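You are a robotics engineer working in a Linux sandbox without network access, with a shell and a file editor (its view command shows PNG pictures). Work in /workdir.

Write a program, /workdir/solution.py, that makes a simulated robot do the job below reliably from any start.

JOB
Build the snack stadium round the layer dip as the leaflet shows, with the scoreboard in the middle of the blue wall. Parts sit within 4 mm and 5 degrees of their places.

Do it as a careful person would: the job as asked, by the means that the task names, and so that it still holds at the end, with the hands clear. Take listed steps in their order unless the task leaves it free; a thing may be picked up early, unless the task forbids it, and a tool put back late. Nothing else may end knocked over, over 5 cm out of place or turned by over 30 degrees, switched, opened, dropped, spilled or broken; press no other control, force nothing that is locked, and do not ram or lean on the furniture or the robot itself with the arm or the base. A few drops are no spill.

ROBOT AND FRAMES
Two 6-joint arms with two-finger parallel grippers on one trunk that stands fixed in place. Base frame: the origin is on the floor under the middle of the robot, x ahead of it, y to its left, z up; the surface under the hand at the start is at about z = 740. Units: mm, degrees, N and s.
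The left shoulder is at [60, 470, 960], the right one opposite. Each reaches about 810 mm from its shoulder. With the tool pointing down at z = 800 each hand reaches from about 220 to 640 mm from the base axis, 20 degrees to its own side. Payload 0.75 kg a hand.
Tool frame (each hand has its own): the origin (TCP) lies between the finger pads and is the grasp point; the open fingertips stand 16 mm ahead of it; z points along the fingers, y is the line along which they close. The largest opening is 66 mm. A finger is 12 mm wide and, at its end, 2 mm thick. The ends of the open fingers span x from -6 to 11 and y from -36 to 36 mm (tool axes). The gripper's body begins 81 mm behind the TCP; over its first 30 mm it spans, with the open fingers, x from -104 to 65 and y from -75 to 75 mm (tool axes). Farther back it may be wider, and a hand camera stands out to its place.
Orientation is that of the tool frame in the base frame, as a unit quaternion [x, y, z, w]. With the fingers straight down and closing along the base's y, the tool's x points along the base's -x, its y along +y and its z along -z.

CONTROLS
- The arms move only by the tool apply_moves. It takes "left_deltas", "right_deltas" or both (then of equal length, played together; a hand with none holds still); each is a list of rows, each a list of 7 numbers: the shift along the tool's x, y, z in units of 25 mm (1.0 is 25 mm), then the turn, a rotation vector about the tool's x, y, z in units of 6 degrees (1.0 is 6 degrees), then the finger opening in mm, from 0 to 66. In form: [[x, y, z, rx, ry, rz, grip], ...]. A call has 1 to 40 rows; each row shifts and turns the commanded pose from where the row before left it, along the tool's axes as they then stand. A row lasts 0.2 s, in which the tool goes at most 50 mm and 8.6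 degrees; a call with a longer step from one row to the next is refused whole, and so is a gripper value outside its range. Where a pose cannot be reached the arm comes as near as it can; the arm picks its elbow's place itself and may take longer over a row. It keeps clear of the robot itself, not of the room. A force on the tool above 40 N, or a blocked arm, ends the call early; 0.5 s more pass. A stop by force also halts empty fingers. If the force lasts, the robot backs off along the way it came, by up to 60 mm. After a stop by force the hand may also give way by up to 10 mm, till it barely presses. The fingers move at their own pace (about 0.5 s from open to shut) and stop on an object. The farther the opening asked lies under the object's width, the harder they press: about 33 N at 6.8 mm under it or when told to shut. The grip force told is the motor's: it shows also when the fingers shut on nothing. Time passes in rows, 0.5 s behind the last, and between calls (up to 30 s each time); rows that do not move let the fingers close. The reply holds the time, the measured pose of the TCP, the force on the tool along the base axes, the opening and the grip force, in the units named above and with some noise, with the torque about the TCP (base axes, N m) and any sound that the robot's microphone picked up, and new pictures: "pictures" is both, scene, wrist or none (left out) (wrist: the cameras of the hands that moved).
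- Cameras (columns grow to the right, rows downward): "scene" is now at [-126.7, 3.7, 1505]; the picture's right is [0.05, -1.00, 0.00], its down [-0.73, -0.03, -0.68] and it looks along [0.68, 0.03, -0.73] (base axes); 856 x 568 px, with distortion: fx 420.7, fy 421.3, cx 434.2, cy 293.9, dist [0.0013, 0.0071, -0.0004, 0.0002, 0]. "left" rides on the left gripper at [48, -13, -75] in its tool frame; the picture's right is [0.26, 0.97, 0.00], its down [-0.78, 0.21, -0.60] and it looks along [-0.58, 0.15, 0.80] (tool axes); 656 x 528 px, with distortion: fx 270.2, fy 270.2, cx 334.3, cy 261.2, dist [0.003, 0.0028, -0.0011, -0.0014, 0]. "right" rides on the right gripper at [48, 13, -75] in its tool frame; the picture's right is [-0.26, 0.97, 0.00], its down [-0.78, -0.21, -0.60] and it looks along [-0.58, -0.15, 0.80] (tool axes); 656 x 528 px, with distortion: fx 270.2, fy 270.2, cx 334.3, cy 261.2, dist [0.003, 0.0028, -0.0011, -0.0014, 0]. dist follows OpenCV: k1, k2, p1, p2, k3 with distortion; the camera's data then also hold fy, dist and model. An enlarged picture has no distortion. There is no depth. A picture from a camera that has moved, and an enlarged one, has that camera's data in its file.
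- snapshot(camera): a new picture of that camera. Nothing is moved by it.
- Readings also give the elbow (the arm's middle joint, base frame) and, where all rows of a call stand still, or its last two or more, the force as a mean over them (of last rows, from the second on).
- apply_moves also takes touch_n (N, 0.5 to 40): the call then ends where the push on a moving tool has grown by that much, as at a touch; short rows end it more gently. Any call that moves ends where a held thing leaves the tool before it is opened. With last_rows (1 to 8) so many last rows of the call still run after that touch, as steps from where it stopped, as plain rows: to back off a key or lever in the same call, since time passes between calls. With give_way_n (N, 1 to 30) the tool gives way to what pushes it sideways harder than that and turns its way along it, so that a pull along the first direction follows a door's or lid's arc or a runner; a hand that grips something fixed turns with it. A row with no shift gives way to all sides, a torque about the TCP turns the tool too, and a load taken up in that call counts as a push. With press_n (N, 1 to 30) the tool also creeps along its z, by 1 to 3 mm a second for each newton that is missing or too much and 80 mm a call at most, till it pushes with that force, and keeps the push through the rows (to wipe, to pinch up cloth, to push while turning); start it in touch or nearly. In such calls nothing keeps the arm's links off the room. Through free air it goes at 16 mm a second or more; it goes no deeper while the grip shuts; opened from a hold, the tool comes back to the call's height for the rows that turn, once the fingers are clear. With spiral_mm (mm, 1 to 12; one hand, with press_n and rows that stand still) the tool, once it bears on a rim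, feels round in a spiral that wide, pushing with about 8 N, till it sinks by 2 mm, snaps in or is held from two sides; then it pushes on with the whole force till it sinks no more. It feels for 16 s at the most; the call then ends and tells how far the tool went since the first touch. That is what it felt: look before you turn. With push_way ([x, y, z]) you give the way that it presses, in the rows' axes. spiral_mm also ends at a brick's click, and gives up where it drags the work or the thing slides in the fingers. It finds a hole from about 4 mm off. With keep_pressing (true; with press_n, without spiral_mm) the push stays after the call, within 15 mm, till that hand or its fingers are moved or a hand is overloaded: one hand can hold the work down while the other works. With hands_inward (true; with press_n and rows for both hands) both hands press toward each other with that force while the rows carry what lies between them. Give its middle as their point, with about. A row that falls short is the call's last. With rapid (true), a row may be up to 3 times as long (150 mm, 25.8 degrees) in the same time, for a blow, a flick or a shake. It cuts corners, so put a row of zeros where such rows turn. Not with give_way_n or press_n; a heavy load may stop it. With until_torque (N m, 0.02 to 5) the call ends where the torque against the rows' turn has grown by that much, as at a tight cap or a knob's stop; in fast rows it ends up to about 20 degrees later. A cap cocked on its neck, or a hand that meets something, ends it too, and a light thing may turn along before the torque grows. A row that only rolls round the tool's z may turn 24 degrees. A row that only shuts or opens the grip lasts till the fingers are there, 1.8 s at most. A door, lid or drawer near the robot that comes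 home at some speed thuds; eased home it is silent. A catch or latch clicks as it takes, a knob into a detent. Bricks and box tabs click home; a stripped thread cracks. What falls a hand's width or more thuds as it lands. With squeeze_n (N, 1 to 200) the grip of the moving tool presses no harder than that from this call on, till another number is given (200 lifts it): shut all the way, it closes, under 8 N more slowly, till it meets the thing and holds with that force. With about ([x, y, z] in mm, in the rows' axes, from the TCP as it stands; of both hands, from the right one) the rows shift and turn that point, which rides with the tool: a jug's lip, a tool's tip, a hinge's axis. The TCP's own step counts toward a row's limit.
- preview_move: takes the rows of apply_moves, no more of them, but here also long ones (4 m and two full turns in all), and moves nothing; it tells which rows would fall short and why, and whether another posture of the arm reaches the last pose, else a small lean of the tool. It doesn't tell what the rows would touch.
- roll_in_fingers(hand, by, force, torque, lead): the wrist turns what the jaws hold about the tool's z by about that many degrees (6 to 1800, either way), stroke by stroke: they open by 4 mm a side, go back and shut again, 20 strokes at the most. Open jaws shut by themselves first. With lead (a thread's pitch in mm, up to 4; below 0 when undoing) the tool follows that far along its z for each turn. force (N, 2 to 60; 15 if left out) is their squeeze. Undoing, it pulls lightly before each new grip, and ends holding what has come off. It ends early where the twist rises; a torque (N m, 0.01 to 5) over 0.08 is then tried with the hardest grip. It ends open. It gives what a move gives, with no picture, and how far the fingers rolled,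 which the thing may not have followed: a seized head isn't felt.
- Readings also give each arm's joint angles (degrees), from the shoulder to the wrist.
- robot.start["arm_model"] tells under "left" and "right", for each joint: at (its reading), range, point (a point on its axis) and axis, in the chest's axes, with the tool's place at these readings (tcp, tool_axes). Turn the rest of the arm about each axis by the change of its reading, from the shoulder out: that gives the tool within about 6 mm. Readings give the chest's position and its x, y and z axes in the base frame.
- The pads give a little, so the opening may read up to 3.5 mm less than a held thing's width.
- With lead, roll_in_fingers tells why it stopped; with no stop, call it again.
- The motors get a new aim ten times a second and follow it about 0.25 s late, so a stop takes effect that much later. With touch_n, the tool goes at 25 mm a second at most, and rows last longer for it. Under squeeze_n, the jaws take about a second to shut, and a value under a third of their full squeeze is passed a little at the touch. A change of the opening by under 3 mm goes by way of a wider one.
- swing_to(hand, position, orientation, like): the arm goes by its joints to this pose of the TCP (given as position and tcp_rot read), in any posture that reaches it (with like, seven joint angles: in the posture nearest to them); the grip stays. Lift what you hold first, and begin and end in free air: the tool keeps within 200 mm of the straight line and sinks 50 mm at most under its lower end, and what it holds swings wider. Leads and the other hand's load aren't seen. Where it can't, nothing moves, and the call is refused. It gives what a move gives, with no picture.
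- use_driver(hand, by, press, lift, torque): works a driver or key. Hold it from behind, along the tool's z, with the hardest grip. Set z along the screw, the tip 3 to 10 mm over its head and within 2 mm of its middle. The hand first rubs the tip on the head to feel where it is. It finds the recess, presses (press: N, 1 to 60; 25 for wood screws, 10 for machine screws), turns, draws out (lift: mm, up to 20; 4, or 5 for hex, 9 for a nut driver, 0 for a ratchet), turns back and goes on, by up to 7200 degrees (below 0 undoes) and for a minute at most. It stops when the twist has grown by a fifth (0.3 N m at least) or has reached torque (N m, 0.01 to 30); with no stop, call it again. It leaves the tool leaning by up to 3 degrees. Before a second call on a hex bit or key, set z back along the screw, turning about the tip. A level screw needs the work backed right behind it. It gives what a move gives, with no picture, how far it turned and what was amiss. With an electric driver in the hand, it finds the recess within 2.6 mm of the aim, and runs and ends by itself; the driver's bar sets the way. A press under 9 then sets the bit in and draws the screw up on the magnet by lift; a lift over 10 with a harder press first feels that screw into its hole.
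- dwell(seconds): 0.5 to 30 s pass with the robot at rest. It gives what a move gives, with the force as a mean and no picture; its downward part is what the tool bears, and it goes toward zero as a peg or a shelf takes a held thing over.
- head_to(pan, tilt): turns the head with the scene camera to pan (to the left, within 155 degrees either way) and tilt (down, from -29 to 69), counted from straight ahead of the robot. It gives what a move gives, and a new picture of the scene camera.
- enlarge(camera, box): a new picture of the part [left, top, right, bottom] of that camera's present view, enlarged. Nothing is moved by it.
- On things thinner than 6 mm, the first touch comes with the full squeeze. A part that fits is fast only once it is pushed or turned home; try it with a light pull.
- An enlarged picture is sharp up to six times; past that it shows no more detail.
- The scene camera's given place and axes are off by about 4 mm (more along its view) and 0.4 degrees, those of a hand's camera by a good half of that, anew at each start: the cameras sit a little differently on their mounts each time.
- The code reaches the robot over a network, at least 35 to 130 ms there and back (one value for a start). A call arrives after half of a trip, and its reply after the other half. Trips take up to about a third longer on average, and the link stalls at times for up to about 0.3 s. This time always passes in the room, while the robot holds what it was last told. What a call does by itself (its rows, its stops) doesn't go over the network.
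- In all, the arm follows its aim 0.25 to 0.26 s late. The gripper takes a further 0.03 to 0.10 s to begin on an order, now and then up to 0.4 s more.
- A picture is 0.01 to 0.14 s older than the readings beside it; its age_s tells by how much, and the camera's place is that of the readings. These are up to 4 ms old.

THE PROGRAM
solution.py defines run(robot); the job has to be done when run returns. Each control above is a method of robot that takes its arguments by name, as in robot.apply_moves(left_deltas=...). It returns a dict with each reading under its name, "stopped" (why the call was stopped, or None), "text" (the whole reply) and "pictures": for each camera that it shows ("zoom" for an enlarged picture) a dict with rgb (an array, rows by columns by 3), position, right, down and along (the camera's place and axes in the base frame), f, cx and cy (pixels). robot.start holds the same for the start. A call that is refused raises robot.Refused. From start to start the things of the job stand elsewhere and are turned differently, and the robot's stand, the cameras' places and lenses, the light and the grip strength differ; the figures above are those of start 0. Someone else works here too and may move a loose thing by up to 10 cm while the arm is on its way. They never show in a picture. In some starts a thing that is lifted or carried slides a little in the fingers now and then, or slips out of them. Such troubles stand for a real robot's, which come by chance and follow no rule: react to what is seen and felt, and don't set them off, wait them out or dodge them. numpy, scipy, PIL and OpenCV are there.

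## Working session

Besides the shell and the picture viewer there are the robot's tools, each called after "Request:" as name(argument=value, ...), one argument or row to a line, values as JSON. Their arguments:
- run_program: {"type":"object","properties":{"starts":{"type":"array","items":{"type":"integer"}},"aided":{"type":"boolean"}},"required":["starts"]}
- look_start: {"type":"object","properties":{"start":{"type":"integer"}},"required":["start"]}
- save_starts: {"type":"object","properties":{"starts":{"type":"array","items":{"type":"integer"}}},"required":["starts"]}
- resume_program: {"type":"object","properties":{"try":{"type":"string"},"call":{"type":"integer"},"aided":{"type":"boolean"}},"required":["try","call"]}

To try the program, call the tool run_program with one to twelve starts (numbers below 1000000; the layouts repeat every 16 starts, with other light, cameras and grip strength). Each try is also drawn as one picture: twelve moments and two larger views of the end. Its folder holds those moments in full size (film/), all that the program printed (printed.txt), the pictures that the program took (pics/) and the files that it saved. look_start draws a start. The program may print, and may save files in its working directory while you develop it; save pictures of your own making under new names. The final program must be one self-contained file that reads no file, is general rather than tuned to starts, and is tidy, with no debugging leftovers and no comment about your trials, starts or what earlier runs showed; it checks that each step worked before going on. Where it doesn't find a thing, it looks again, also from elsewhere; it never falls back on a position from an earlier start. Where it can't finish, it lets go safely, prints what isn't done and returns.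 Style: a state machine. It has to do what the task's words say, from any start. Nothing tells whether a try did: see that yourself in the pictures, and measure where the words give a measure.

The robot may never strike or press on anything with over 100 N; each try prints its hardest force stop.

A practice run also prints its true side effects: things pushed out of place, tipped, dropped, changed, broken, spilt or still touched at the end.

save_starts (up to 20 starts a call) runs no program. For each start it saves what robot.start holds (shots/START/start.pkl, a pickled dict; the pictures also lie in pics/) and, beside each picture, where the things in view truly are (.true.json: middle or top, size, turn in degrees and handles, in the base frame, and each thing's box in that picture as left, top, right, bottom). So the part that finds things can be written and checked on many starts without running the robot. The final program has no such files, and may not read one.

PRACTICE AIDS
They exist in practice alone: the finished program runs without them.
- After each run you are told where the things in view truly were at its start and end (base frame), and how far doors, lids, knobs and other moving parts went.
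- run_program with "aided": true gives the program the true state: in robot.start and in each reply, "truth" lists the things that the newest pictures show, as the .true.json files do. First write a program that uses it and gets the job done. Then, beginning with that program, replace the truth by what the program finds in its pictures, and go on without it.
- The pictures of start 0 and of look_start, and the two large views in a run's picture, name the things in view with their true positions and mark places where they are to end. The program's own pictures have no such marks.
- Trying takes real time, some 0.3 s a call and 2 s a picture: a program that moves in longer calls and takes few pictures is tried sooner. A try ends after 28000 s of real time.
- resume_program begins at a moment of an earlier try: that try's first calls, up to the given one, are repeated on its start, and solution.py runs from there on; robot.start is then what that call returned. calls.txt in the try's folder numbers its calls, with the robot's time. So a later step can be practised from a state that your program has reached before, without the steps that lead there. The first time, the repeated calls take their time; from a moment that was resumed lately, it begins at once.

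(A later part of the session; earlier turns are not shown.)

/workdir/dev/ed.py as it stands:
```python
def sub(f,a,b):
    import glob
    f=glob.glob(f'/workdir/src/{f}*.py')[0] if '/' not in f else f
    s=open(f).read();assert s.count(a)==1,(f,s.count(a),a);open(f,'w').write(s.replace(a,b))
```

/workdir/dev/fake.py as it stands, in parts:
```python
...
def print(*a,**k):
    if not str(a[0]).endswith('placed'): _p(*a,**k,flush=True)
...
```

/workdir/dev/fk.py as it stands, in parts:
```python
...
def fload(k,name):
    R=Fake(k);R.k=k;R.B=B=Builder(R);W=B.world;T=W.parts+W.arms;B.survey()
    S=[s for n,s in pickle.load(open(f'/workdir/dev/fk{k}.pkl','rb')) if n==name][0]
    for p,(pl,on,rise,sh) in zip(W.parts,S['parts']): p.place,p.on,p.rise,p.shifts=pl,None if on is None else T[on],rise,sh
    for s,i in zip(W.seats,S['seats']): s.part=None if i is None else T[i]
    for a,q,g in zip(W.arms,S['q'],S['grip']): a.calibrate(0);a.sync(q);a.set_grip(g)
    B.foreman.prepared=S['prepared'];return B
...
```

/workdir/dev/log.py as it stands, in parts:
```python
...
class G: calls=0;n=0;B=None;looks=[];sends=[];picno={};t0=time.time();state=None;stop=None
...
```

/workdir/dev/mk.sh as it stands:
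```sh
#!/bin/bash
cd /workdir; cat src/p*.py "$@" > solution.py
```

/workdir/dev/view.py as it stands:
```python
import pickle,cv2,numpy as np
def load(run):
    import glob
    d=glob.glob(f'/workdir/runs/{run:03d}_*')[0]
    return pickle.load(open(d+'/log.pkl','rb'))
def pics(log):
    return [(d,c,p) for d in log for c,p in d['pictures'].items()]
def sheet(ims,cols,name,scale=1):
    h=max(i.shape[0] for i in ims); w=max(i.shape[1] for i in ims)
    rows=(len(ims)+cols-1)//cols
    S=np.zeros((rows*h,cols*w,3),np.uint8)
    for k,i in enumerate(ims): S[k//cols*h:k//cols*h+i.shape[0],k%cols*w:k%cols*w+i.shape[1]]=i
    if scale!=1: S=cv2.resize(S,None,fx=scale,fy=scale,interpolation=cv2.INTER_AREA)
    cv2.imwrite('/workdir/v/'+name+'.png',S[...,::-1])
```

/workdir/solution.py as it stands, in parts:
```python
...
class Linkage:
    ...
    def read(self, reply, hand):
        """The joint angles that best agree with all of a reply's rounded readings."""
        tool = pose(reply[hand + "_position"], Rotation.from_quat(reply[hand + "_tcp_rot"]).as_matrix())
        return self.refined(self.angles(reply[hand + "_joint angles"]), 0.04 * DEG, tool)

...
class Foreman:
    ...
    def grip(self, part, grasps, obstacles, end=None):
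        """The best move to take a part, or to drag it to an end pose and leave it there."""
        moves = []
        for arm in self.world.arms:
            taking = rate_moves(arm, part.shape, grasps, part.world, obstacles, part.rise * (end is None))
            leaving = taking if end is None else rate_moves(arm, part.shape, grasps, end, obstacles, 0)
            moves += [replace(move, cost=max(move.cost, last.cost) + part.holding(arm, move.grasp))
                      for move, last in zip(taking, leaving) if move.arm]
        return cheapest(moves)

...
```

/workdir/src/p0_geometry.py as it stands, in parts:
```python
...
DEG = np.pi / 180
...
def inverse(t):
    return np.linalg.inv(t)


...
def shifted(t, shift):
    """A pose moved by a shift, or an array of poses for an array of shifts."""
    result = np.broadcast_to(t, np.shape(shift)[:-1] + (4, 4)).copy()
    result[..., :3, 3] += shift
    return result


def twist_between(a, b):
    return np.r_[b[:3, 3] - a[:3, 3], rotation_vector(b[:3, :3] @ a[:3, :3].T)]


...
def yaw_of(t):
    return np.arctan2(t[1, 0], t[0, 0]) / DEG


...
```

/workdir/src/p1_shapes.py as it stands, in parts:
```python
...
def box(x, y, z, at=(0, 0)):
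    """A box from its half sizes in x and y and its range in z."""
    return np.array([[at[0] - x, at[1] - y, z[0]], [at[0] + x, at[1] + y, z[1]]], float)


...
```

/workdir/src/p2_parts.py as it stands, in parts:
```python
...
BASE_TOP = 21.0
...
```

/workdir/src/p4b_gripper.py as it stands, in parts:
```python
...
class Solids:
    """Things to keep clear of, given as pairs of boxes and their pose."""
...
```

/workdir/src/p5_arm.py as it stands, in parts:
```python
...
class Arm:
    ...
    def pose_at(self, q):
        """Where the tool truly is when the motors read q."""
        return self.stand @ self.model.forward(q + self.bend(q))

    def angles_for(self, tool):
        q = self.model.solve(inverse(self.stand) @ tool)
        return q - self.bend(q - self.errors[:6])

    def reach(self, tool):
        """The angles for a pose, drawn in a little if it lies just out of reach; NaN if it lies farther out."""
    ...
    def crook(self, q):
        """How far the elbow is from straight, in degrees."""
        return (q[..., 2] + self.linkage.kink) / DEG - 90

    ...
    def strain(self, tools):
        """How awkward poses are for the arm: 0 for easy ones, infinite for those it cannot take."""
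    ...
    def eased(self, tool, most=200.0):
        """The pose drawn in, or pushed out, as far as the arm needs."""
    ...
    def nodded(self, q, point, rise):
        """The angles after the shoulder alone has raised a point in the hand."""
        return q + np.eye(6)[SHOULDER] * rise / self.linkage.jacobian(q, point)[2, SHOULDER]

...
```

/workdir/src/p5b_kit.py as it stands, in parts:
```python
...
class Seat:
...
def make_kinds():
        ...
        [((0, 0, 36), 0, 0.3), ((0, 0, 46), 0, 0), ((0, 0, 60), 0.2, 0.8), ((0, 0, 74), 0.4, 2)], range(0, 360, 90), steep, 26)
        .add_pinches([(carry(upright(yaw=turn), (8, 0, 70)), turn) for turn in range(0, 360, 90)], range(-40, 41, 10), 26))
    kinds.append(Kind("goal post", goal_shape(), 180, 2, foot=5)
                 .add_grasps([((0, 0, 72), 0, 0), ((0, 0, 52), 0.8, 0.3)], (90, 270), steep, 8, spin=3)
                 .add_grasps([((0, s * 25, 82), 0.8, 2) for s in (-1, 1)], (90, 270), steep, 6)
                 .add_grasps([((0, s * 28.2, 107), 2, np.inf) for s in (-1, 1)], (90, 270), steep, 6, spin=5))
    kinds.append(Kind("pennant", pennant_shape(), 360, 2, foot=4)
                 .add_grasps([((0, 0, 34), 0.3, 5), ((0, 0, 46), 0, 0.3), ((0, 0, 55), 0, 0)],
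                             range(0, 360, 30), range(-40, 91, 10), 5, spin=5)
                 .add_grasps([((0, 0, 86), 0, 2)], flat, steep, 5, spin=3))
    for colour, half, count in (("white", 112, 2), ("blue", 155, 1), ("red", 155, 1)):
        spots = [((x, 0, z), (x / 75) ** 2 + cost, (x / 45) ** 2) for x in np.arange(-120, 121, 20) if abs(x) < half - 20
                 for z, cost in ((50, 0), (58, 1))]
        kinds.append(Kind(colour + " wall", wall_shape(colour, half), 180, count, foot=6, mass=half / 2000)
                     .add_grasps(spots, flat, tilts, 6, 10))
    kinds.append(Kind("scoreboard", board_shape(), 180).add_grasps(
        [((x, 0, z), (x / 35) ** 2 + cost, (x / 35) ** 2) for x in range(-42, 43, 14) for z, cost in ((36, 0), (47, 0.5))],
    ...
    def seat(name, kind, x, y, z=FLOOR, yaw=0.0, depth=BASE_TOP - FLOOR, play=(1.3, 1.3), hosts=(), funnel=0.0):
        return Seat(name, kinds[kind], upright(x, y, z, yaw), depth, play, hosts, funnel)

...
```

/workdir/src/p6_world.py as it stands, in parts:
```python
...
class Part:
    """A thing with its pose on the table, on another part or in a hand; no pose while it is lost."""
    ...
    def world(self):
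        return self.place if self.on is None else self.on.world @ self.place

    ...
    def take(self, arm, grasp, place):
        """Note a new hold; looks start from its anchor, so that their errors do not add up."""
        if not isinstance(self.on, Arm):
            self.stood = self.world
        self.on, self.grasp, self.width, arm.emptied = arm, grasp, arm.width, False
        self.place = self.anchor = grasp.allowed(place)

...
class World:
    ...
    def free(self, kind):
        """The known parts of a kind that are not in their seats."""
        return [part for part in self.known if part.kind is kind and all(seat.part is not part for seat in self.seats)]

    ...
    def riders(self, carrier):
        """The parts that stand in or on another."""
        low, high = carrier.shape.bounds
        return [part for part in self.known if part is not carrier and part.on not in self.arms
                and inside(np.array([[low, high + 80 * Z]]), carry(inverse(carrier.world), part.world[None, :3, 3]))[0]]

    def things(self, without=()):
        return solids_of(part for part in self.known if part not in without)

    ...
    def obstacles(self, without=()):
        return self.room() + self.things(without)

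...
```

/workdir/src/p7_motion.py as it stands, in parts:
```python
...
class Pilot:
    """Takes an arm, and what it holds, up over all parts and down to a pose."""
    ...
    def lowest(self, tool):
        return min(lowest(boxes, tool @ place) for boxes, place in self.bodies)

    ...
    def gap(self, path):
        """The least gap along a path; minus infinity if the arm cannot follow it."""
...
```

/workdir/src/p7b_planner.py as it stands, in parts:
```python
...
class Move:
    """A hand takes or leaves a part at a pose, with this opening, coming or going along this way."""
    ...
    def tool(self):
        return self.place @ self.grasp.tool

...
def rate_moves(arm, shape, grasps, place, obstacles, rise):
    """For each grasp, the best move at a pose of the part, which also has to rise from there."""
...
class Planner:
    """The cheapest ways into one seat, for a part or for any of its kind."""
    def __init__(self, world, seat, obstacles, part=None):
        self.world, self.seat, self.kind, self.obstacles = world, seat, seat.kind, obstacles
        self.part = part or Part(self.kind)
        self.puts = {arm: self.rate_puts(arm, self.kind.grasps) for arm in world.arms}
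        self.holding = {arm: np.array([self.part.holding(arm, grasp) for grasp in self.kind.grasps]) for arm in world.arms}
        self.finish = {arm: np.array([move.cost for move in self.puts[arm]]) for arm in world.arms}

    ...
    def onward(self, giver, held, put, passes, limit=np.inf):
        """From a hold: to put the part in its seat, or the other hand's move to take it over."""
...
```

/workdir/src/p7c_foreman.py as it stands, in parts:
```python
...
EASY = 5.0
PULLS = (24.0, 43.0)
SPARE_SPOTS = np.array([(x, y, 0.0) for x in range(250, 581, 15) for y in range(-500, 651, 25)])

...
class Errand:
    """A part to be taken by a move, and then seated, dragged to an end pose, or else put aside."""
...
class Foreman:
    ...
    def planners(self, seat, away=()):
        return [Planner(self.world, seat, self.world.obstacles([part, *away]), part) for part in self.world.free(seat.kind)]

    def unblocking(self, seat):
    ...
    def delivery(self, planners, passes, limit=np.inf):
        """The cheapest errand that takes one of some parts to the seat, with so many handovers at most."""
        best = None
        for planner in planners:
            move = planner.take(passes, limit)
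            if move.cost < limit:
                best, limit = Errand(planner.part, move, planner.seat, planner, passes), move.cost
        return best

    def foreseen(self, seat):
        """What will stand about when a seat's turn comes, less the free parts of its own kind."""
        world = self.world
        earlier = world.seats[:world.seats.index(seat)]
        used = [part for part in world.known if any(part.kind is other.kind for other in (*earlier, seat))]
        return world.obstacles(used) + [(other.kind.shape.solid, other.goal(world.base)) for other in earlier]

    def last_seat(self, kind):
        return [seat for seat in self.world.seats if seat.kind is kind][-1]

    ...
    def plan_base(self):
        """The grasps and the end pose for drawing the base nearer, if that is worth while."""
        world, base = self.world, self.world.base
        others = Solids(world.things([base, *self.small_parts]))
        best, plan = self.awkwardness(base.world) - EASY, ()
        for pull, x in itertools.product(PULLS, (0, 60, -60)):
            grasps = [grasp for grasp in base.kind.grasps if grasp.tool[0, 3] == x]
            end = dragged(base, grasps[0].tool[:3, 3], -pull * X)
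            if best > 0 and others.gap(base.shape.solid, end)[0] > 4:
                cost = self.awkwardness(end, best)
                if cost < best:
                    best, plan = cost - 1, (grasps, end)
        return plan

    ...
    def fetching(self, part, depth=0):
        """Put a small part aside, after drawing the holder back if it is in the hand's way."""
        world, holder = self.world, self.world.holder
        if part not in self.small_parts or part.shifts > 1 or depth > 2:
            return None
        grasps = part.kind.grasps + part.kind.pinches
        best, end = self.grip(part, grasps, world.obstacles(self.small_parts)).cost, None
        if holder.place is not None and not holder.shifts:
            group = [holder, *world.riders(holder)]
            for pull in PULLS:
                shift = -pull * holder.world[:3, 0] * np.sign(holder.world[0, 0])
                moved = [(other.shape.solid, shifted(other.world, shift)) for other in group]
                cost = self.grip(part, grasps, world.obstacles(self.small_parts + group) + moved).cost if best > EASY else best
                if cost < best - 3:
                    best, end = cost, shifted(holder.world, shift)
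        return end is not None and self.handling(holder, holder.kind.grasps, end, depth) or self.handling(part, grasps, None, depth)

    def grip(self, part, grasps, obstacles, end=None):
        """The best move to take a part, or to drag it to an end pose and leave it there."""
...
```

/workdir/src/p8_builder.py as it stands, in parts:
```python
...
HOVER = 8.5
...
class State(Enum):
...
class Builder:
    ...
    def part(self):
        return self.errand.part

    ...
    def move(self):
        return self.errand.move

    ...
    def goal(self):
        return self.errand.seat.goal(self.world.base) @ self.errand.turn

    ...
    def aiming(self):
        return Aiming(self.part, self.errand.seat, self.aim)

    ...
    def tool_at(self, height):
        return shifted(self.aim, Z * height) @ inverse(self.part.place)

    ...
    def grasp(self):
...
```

```bash
cd /workdir/dev; export OMP_NUM_THREADS=1; cat > t.py <<'EOF'
from fk import *
B=fload(1,'far left corner post');W=B.world
st=State.CHOOSE
while st is not State.CARRY: st=getattr(B,st.name.lower())()
arm=B.arm;P=Pilot(W,arm);tool=B.tool_at(24);print('\ntool',tool[:3,3],'strain',arm.strain(tool),'headroom',P.headroom,P.lowest(tool))
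for h in range(0,150,15):
    t=shifted(tool,Z*h);q=arm.reach(t);print(h,arm.strain(t),arm.crook(arm.angles_for(t)),P.gap(q[None]),[(round(float(arm.crook(arm.reach(arm.eased(t,s*h))))),P.gap(arm.reach(arm.eased(t,s*h))[None]).round(1)) if np.isfinite(arm.reach(arm.eased(t,s*h))).all() else None for s in(.6,.3)])
EOF
python3 t.py; cat > e.py <<'EOF'
from fk import *
B=fload(11,'right pennant');W=B.world;seat=W.next_seat
pl=B.foreman.planners(seat)[0];p=pl.part;print(p.world[:3,3],yaw_of(p.world),[ (o.name,o.world[:2,3].round()) for o in W.known if o.on is None])
for a in W.arms:
    print(a.hand,'puts',[say(m) for m in sorted(pl.puts[a],key=lambda m:m.cost)[:40] if m.arm])
    print(a.hand,'takes',[say(m) for m in sorted(rate_moves(a,p.shape,p.kind.grasps,p.world,pl.obstacles,p.rise),key=lambda m:m.cost)[:200:3] if m.arm])
EOF
python3 e.py
```

```text
    10 corner post[643. 433.]->far left corner post [7s] l(0,0,60|h-0 t10 o16z)2.8  [0s] l(0,0,60|h-0 t10 o10v)2.5  
tool [550.59 228.77 833.  ] strain 0.023126321431384916 headroom 895.7 773.0
0 0.023126321431384916 39.97456602409778 -4.461825652524132 [(40, np.float64(-4.5)), (40, np.float64(-4.5))]
15 0.04267952066793319 38.83578335877752 -4.46182565252413 [(39, np.float64(-4.5)), (39, np.float64(-4.5))]
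30 0.07880430888720252 37.43768608129673 -4.461825652524166 [(37, np.float64(-4.5)), (37, np.float64(-4.5))]
45 0.14403707242693867 35.75381015538828 -4.461825652524093 [(36, np.float64(-4.5)), (36, np.float64(-4.5))]
60 0.25971082302061094 33.74614300838799 5.295421695285778 [(34, np.float64(5.3)), (34, np.float64(5.3))]
75 0.4625941301525303 31.358208306579513 16.445670330904502 [(31, np.float64(16.4)), (31, np.float64(16.4))]
90 0.8183352620169686 28.501348020274534 25.0 [(29, np.float64(25.0)), (29, np.float64(25.0))]
105 1.452549344903062 25.023702192988267 25.0 [(25, np.float64(25.0)), (25, np.float64(25.0))]
120 2.639179291099641 20.624080725665678 25.0 [(21, np.float64(25.0)), (22, np.float64(25.0))]
135 inf 14.501295193271659 25.0 [(21, np.float64(25.0)), (21, np.float64(25.0))]
[589.77 177.65 744.15] -92.0240525549931 [('base', array([445., -64.])), ('leaflet', array([ 681., -302.])), ('holder', array([475., 179.])), ('pennant', array([590., 178.]))]
left puts []
left takes ['l(0,0,55|h-0 t50 o16z)0.0', 'l(0,0,86|h180 t-60 o16z)0.0', 'l(0,0,55|h-0 t40 o16z)0.0', 'l(0,0,86|h-0 t40 o16z)0.0', 'l(0,0,86|h-0 t70 o16z)0.0', 'l(0,0,55|h-0 t30 o16z)0.0', 'l(0,0,86|h-0 t30 o16z)0.1', 'l(0,0,46|h180 t-20 o16z)0.4', 'l(0,0,55|h180 t-20 o16z)0.4', 'l(0,0,86|h-0 t80 o16z)0.9', 'l(0,0,55|h-0 t10 o16z)2.9']
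right puts ['r(0,0,55|h-0 t20 o16v)0.0', 'r(0,0,55|h-0 t30 o16v)0.0', 'r(0,0,55|h-0 t40 o16v)0.2', 'r(0,0,55|h-0 t50 o16v)0.5', 'r(0,0,55|h-0 t10 o16v)0.7', 'r(0,0,55|h-0 t60 o16v)1.0', 'r(0,0,55|h180 t10 o16v)1.0', 'r(0,0,55|h-0 t70 o16v)1.7', 'r(0,0,46|h-0 t70 o16v)2.0', 'r(0,0,46|h-0 t60 o16v)2.0', 'r(0,0,55|h-0 t-0 o16v)2.0', 'r(0,0,55|h180 t-0 o16v)2.0', 'r(0,0,86|h-0 t20 o16v)2.0', 'r(0,0,86|h-0 t30 o16v)2.0', 'r(0,0,86|h-0 t40 o16v)2.2', 'r(0,0,55|h-0 t80 o16v)2.5', 'r(0,0,86|h-0 t50 o16v)2.5', 'r(0,0,46|h-0 t50 o16v)2.6', 'r(0,0,86|h-0 t10 o16v)2.7', 'r(0,0,46|h-0 t80 o16v)2.8', 'r(0,0,86|h-0 t60 o16v)3.0', 'r(0,0,55|h180 t20 o16v)3.1', 'r(0,0,46|h-0 t40 o16v)3.3', 'r(0,0,46|h-0 t10 o16v)3.4', 'r(0,0,55|h180 t-10 o16v)3.5', 'r(0,0,46|h-0 t20 o16v)3.5', 'r(0,0,55|h-0 t90 o16v)3.6', 'r(0,0,46|h-0 t30 o16v)3.6', 'r(0,0,86|h-0 t70 o16v)3.7', 'r(0,0,46|h180 t10 o16v)3.7', 'r(0,0,46|h-0 t-0 o16v)3.7', 'r(0,0,46|h180 t-0 o16v)3.7', 'r(0,0,86|h180 t10 o16v)3.8', 'r(0,0,55|h-0 t-10 o16v)3.8', 'r(0,0,86|h-0 t-0 o16v)4.1', 'r(0,0,86|h180 t-0 o16v)4.1', 'r(0,0,86|h-0 t80 o16v)4.5', 'r(0,0,46|h-0 t90 o16v)4.9', 'r(0,0,55|h180 t-20 o16v)5.2', 'r(0,0,86|h180 t-10 o16v)5.5']
right takes []
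```

```bash
cd /workdir/dev; export OMP_NUM_THREADS=1; python3 - <<'EOF'
from ed import sub
sub('p5b','range(0, 360, 30), range(-40, 91, 10), 5, spin=5)','range(0, 360, 30), range(-40, 111, 10), 5, spin=4)')
sub('p7b','''        self.part = part or Part(self.kind)
''','''        self.part = part or Part(self.kind)
        self.aftermath = 0.0
''')
sub('p7c','''        return [Planner(self.world, seat, self.world.obstacles([part, *away]), part) for part in self.world.free(seat.kind)]
''','''        """A planner for each free part. Of a pair, the choice of one also decides which is left for the other seat."""
        world, last = self.world, self.last_seat(seat.kind)
        planners = [Planner(world, seat, world.obstacles([part, *away]), part) for part in world.free(seat.kind)]
        if seat.kind.count == len(planners) == 2 and last is not seat:
            for planner, other in zip(planners, planners[::-1]):
                planner.aftermath = min(Planner(world, last, self.foreseen(last), other.part).take(1).cost, 60)
        return planners
''')
sub('p7c','''            move = planner.take(passes, limit)
            if move.cost < limit:
                best, limit = Errand(planner.part, move, planner.seat, planner, passes), move.cost
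''','''            move = planner.take(passes, limit - planner.aftermath)
            if move.cost + planner.aftermath < limit:
                best, limit = Errand(planner.part, move, planner.seat, planner, passes), move.cost + planner.aftermath
''')
sub('p7c','''SPARE_SPOTS =''','''SITE = np.array([box(185, 142, (0, BASE_TOP)), box(179, 136, (0, 160))])
SPARE_SPOTS =''')
sub('p7c','if best > 0 and others.gap(base.shape.solid, end)[0] > 4:','if best > 0 and others.gap(SITE, end)[0] > 4:')
sub('p7c','''            group = [holder, *world.riders(holder)]
''','''            group = [holder, *world.riders(holder)]
            others = Solids(world.things(self.small_parts + group) + [(SITE, world.base.world)])
''')
sub('p7c','''                cost = self.grip(part, grasps, world.obstacles(self.small_parts + group) + moved).cost if best > EASY else best
                if cost < best - 3:
                    best, end = cost, shifted(holder.world, shift)
''','''                if best > EASY and min(others.gap(*solid)[0] for solid in moved) > 3:
                    cost = self.grip(part, grasps, world.obstacles(self.small_parts + group) + moved).cost
                    if cost < best - 3:
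                        best, end = cost, shifted(holder.world, shift)
''')
EOF
cat > e.py <<'EOF'
from fk import *
B=fload(11,'right pennant');W=B.world;seat=W.next_seat
pl=B.foreman.planners(seat)[0];p=pl.part;t=time.time();m=pl.take(1);print(say(m),time.time()-t)
if m.arm: print(say(pl.onward(m.arm,m.grasp,Move(),1)))
print([say(m) for m in pl.puts[W.arms[1]] if m.arm and m.grasp.tool[2,2]>-.1])
B=fload(1,'right goal post');W=B.world
st=State.CHOOSE
while st is not State.ALIGN: st=getattr(B,st.name.lower())()
print('\nERR',twist_between(np.eye(4),inverse(B.goal)@B.part.world)*[1,1,1,57,57,57],B.aiming.far,B.aiming.miss,B.arm.world[:3,3],B.arm.q/DEG)
arm=B.arm;seat=B.errand.seat
over = arm.nodded(arm.reach(B.tool_at(seat.rim)), B.goal[:3, 3], seat.funnel + HOVER)
print('over',twist_between(np.eye(4),inverse(B.goal)@arm.pose_at(over)@B.part.place)*[1,1,1,57,57,57])
S=Solids(W.things([B.part]));print(S.gap(B.part.shape.solid,arm.pose_at(over)@B.part.place))
EOF
python3 e.py
cat > t.py <<'EOF'
from lib import *
for k in range(16):
    K=make_kinds();P=[Part(kind) for kind in K.values() for _ in range(kind.count)]
    for p,pl in zip(P,pickle.load(open(f'places{k}.pkl','rb'))): p.place=pl
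    print(k,sorted((round(float(Solids([(SITE,P[0].world)]).gap(p.shape.solid,p.world)[0])),p.name) for p in P[1:])[:2],end='; ')
EOF
python3 t.py
```

```text
l(0,0,86|h-0 t30 o16z)23.0 6.375319957733154
r(0,0,46|h-0 t80 o16z)22.8
['r(0,0,46|h-0 t90 o16v)4.9', 'r(0,0,46|h-0 t80 o16v)9.8', 'r(0,0,55|h-0 t90 o16v)3.6', 'r(0,0,55|h-0 t80 o16z)4.9']

    10 goal post[479. 285.]->right goal post [1s] l(0,-25,82|h90 t30 o16z)5.0  [0s] l(0,-25,82|h90 t30 o16z)3.3  
ERR [ 0.13 -0.25 23.94 -0.03 -0.01 -0.01] False 4.736129094655066 [424.53 -34.4  854.95] [-62.61  55.51  44.63  29.31  69.76 -74.73]
over [ 2.43  1.04 20.52  0.3  -0.71  0.  ]
[5.67]
0 [(15, 'pennant'), (17, 'pennant')]; 1 [(10, 'pennant'), (10, 'pennant')]; 2 [(25, 'black tray'), (25, 'blue tray')]; 3 [(17, 'white tray'), (25, 'black tray')]; 4 [(17, 'scoreboard'), (19, 'pennant')]; 5 [(18, 'pennant'), (19, 'corner post')]; 6 [(25, 'black tray'), (25, 'blue tray')]; 7 [(9, 'holder'), (14, 'pennant')]; 8 [(20, 'corner post'), (25, 'black tray')]; 9 [(21, 'pennant'), (22, 'pennant')]; 10 [(20, 'corner post'), (20, 'white tray')]; 11 [(9, 'pennant'), (9, 'pennant')]; 12 [(13, 'pennant'), (14, 'pennant')]; 13 [(17, 'dip dish'), (21, 'leaflet')]; 14 [(20, 'corner post'), (25, 'black tray')]; 15 [(12, 'pennant'), (15, 'pennant')]; 
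```

```bash
cd /workdir/dev; export OMP_NUM_THREADS=1; (UPTO=dish timeout 560 python3 fk.py 1 7 > o1 2>&1 & UPTO=dish timeout 560 python3 fk.py 4 5 > o2 2>&1; wait); cat o1 o2 | cut -c1-200 | grep -v '^$'
```

```text
start 1
    72 base[482.  48.]->drag[-24.  -0.  -0.] [15s] l(0,-125,31|h-0 t-0 o16v)0.7  
    95 scoreboard[668. 336.]->aside [3s] l(29,0,51|h10 t-25 o16z)3.8 pinch [3s] l(29,-0,51|h-0 t-25 o16v)2.0 (array([400., 650.]), -60) 
   129 corner post[736. 183.]->aside [5s] l(-1,5,76|h-80 t65 o16v)4.8 pinch [8s] l(0,5,76|h-90 t65 o16v)0.4 (array([280., 125.]), -90) 
   160 dip dish[ 339. -278.]->dip dish [6s] r(72,0,57|h90 t10 o16v)1.9  
== 1 seats 0 sim 160 calls 60 pics 37 cpu 43
start 7
    71 scoreboard[658.  96.]->aside [10s] l(29,6,49|h-130 t35 o16z)10.8 pinch [3s] l(31,-0,49|h180 t35 o16v)2.1 (array([490., 525.]), 90) 
   101 dip dish[ 319. -309.]->dip dish [6s] r(72,0,57|h90 t-0 o16v)0.6  
== 7 seats 0 sim 101 calls 36 pics 20 cpu 22
start 4
    71 corner post[292.   9.]->aside [31s] l(0,0,36|h180 t-0 o16v)0.0  [9s] l(0,0,36|h180 t-0 o16v)0.9 (array([280., -50.]), 0) 
   101 holder[422.  84.]->drag[-43.   1.   0.] [1s] l(-125,0,25|h-0 t40 o16v)inf  
   128 scoreboard[631.  50.]->aside [2s] l(-14,0,47|h-0 t50 o16v)4.2  [4s] l(-14,0,47|h-0 t50 o16v)15.0 (array([400., 450.]), 90) 
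   159 base[ 482. -162.]->drag[-22.   5.   2.] [0s] r(-60,-125,31|h-0 t-40 o16v)0.6  
   188 corner post[718. 137.]->aside [5s] l(-1,4,78|h-80 t55 o16v)4.6 pinch [7s] l(0,3,78|h-90 t55 o16v)0.4 (array([ 280., -200.]), -15) 
   219 dip dish[ 355. -540.]->dip dish [6s] r(-72,0,57|h-90 t-0 o16v)0.6  
== 4 seats 0 sim 219 calls 83 pics 54 cpu 71
start 5
    72 corner post[303.  31.]->aside [25s] l(0,0,46|h180 t-0 o16v)0.0  [6s] l(0,0,46|h180 t-0 o16v)3.8 (array([280., 225.]), 90) 
   103 base[481. -61.]->drag[-43.   0.   0.] [0s] r(0,-125,31|h180 t-0 o16v)0.7  
   131 dip dish[ 357. -405.]->dip dish [2s] r(-72,0,57|h-90 t-0 o16v)0.6  
== 5 seats 0 sim 131 calls 47 pics 25 cpu 36
```

```bash
cd /workdir/dev; export OMP_NUM_THREADS=1; python3 - <<'EOF'
from ed import sub
sub('p7c','''        moves = []
        for arm in self.world.arms:
''','''        riding = [rider.shape.solid for rider in self.world.riders(part)]
        staying = [(boxes, place) for boxes, place in obstacles if not any(boxes is solid for solid in riding)]
        moves = []
        for arm in self.world.arms:
''')
sub('p7c','rate_moves(arm, part.shape, grasps, end, obstacles, 0)','rate_moves(arm, part.shape, grasps, end, staying, 0)')
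sub('p7c','for move, last in zip(taking, leaving) if move.arm]','for move, last in zip(taking, leaving) if move.arm and last.arm]')
EOF
UPTO=dish timeout 560 python3 fk.py 4 | cut -c1-200 | grep -v '^$'
cat > var.py <<'EOF'
G.stop=lambda B,name:name in('choose','recover','back_off') and (B.setbacks>=6 or time.time()-G.t0>5400)
EOF
./mk.sh dev/log.py dev/var.py; python3 -c "
import ast;ast.parse(open('/workdir/solution.py').read())"
mkdir -p snap; (nohup python3 fk.py 0 1 3 4 5 6 7 8 > o1 2>&1 &) ; (nohup python3 fk.py 9 10 11 12 13 14 15 > o2 2>&1 &)
```

```text
start 4
    71 corner post[292.   9.]->aside [32s] l(0,0,36|h180 t-0 o16v)0.0  [7s] l(0,0,36|h180 t-0 o16v)0.9 (array([280., -50.]), 0) 
   101 corner post[718. 137.]->aside [5s] l(-1,4,78|h-80 t55 o16v)4.6 pinch [6s] l(0,3,78|h-90 t55 o16v)3.9 (array([280., 200.]), -15) 
   132 dip dish[ 355. -540.]->dip dish [6s] r(-72,0,57|h-90 t-0 o16v)0.6  
== 4 seats 0 sim 132 calls 49 pics 32 cpu 60
```

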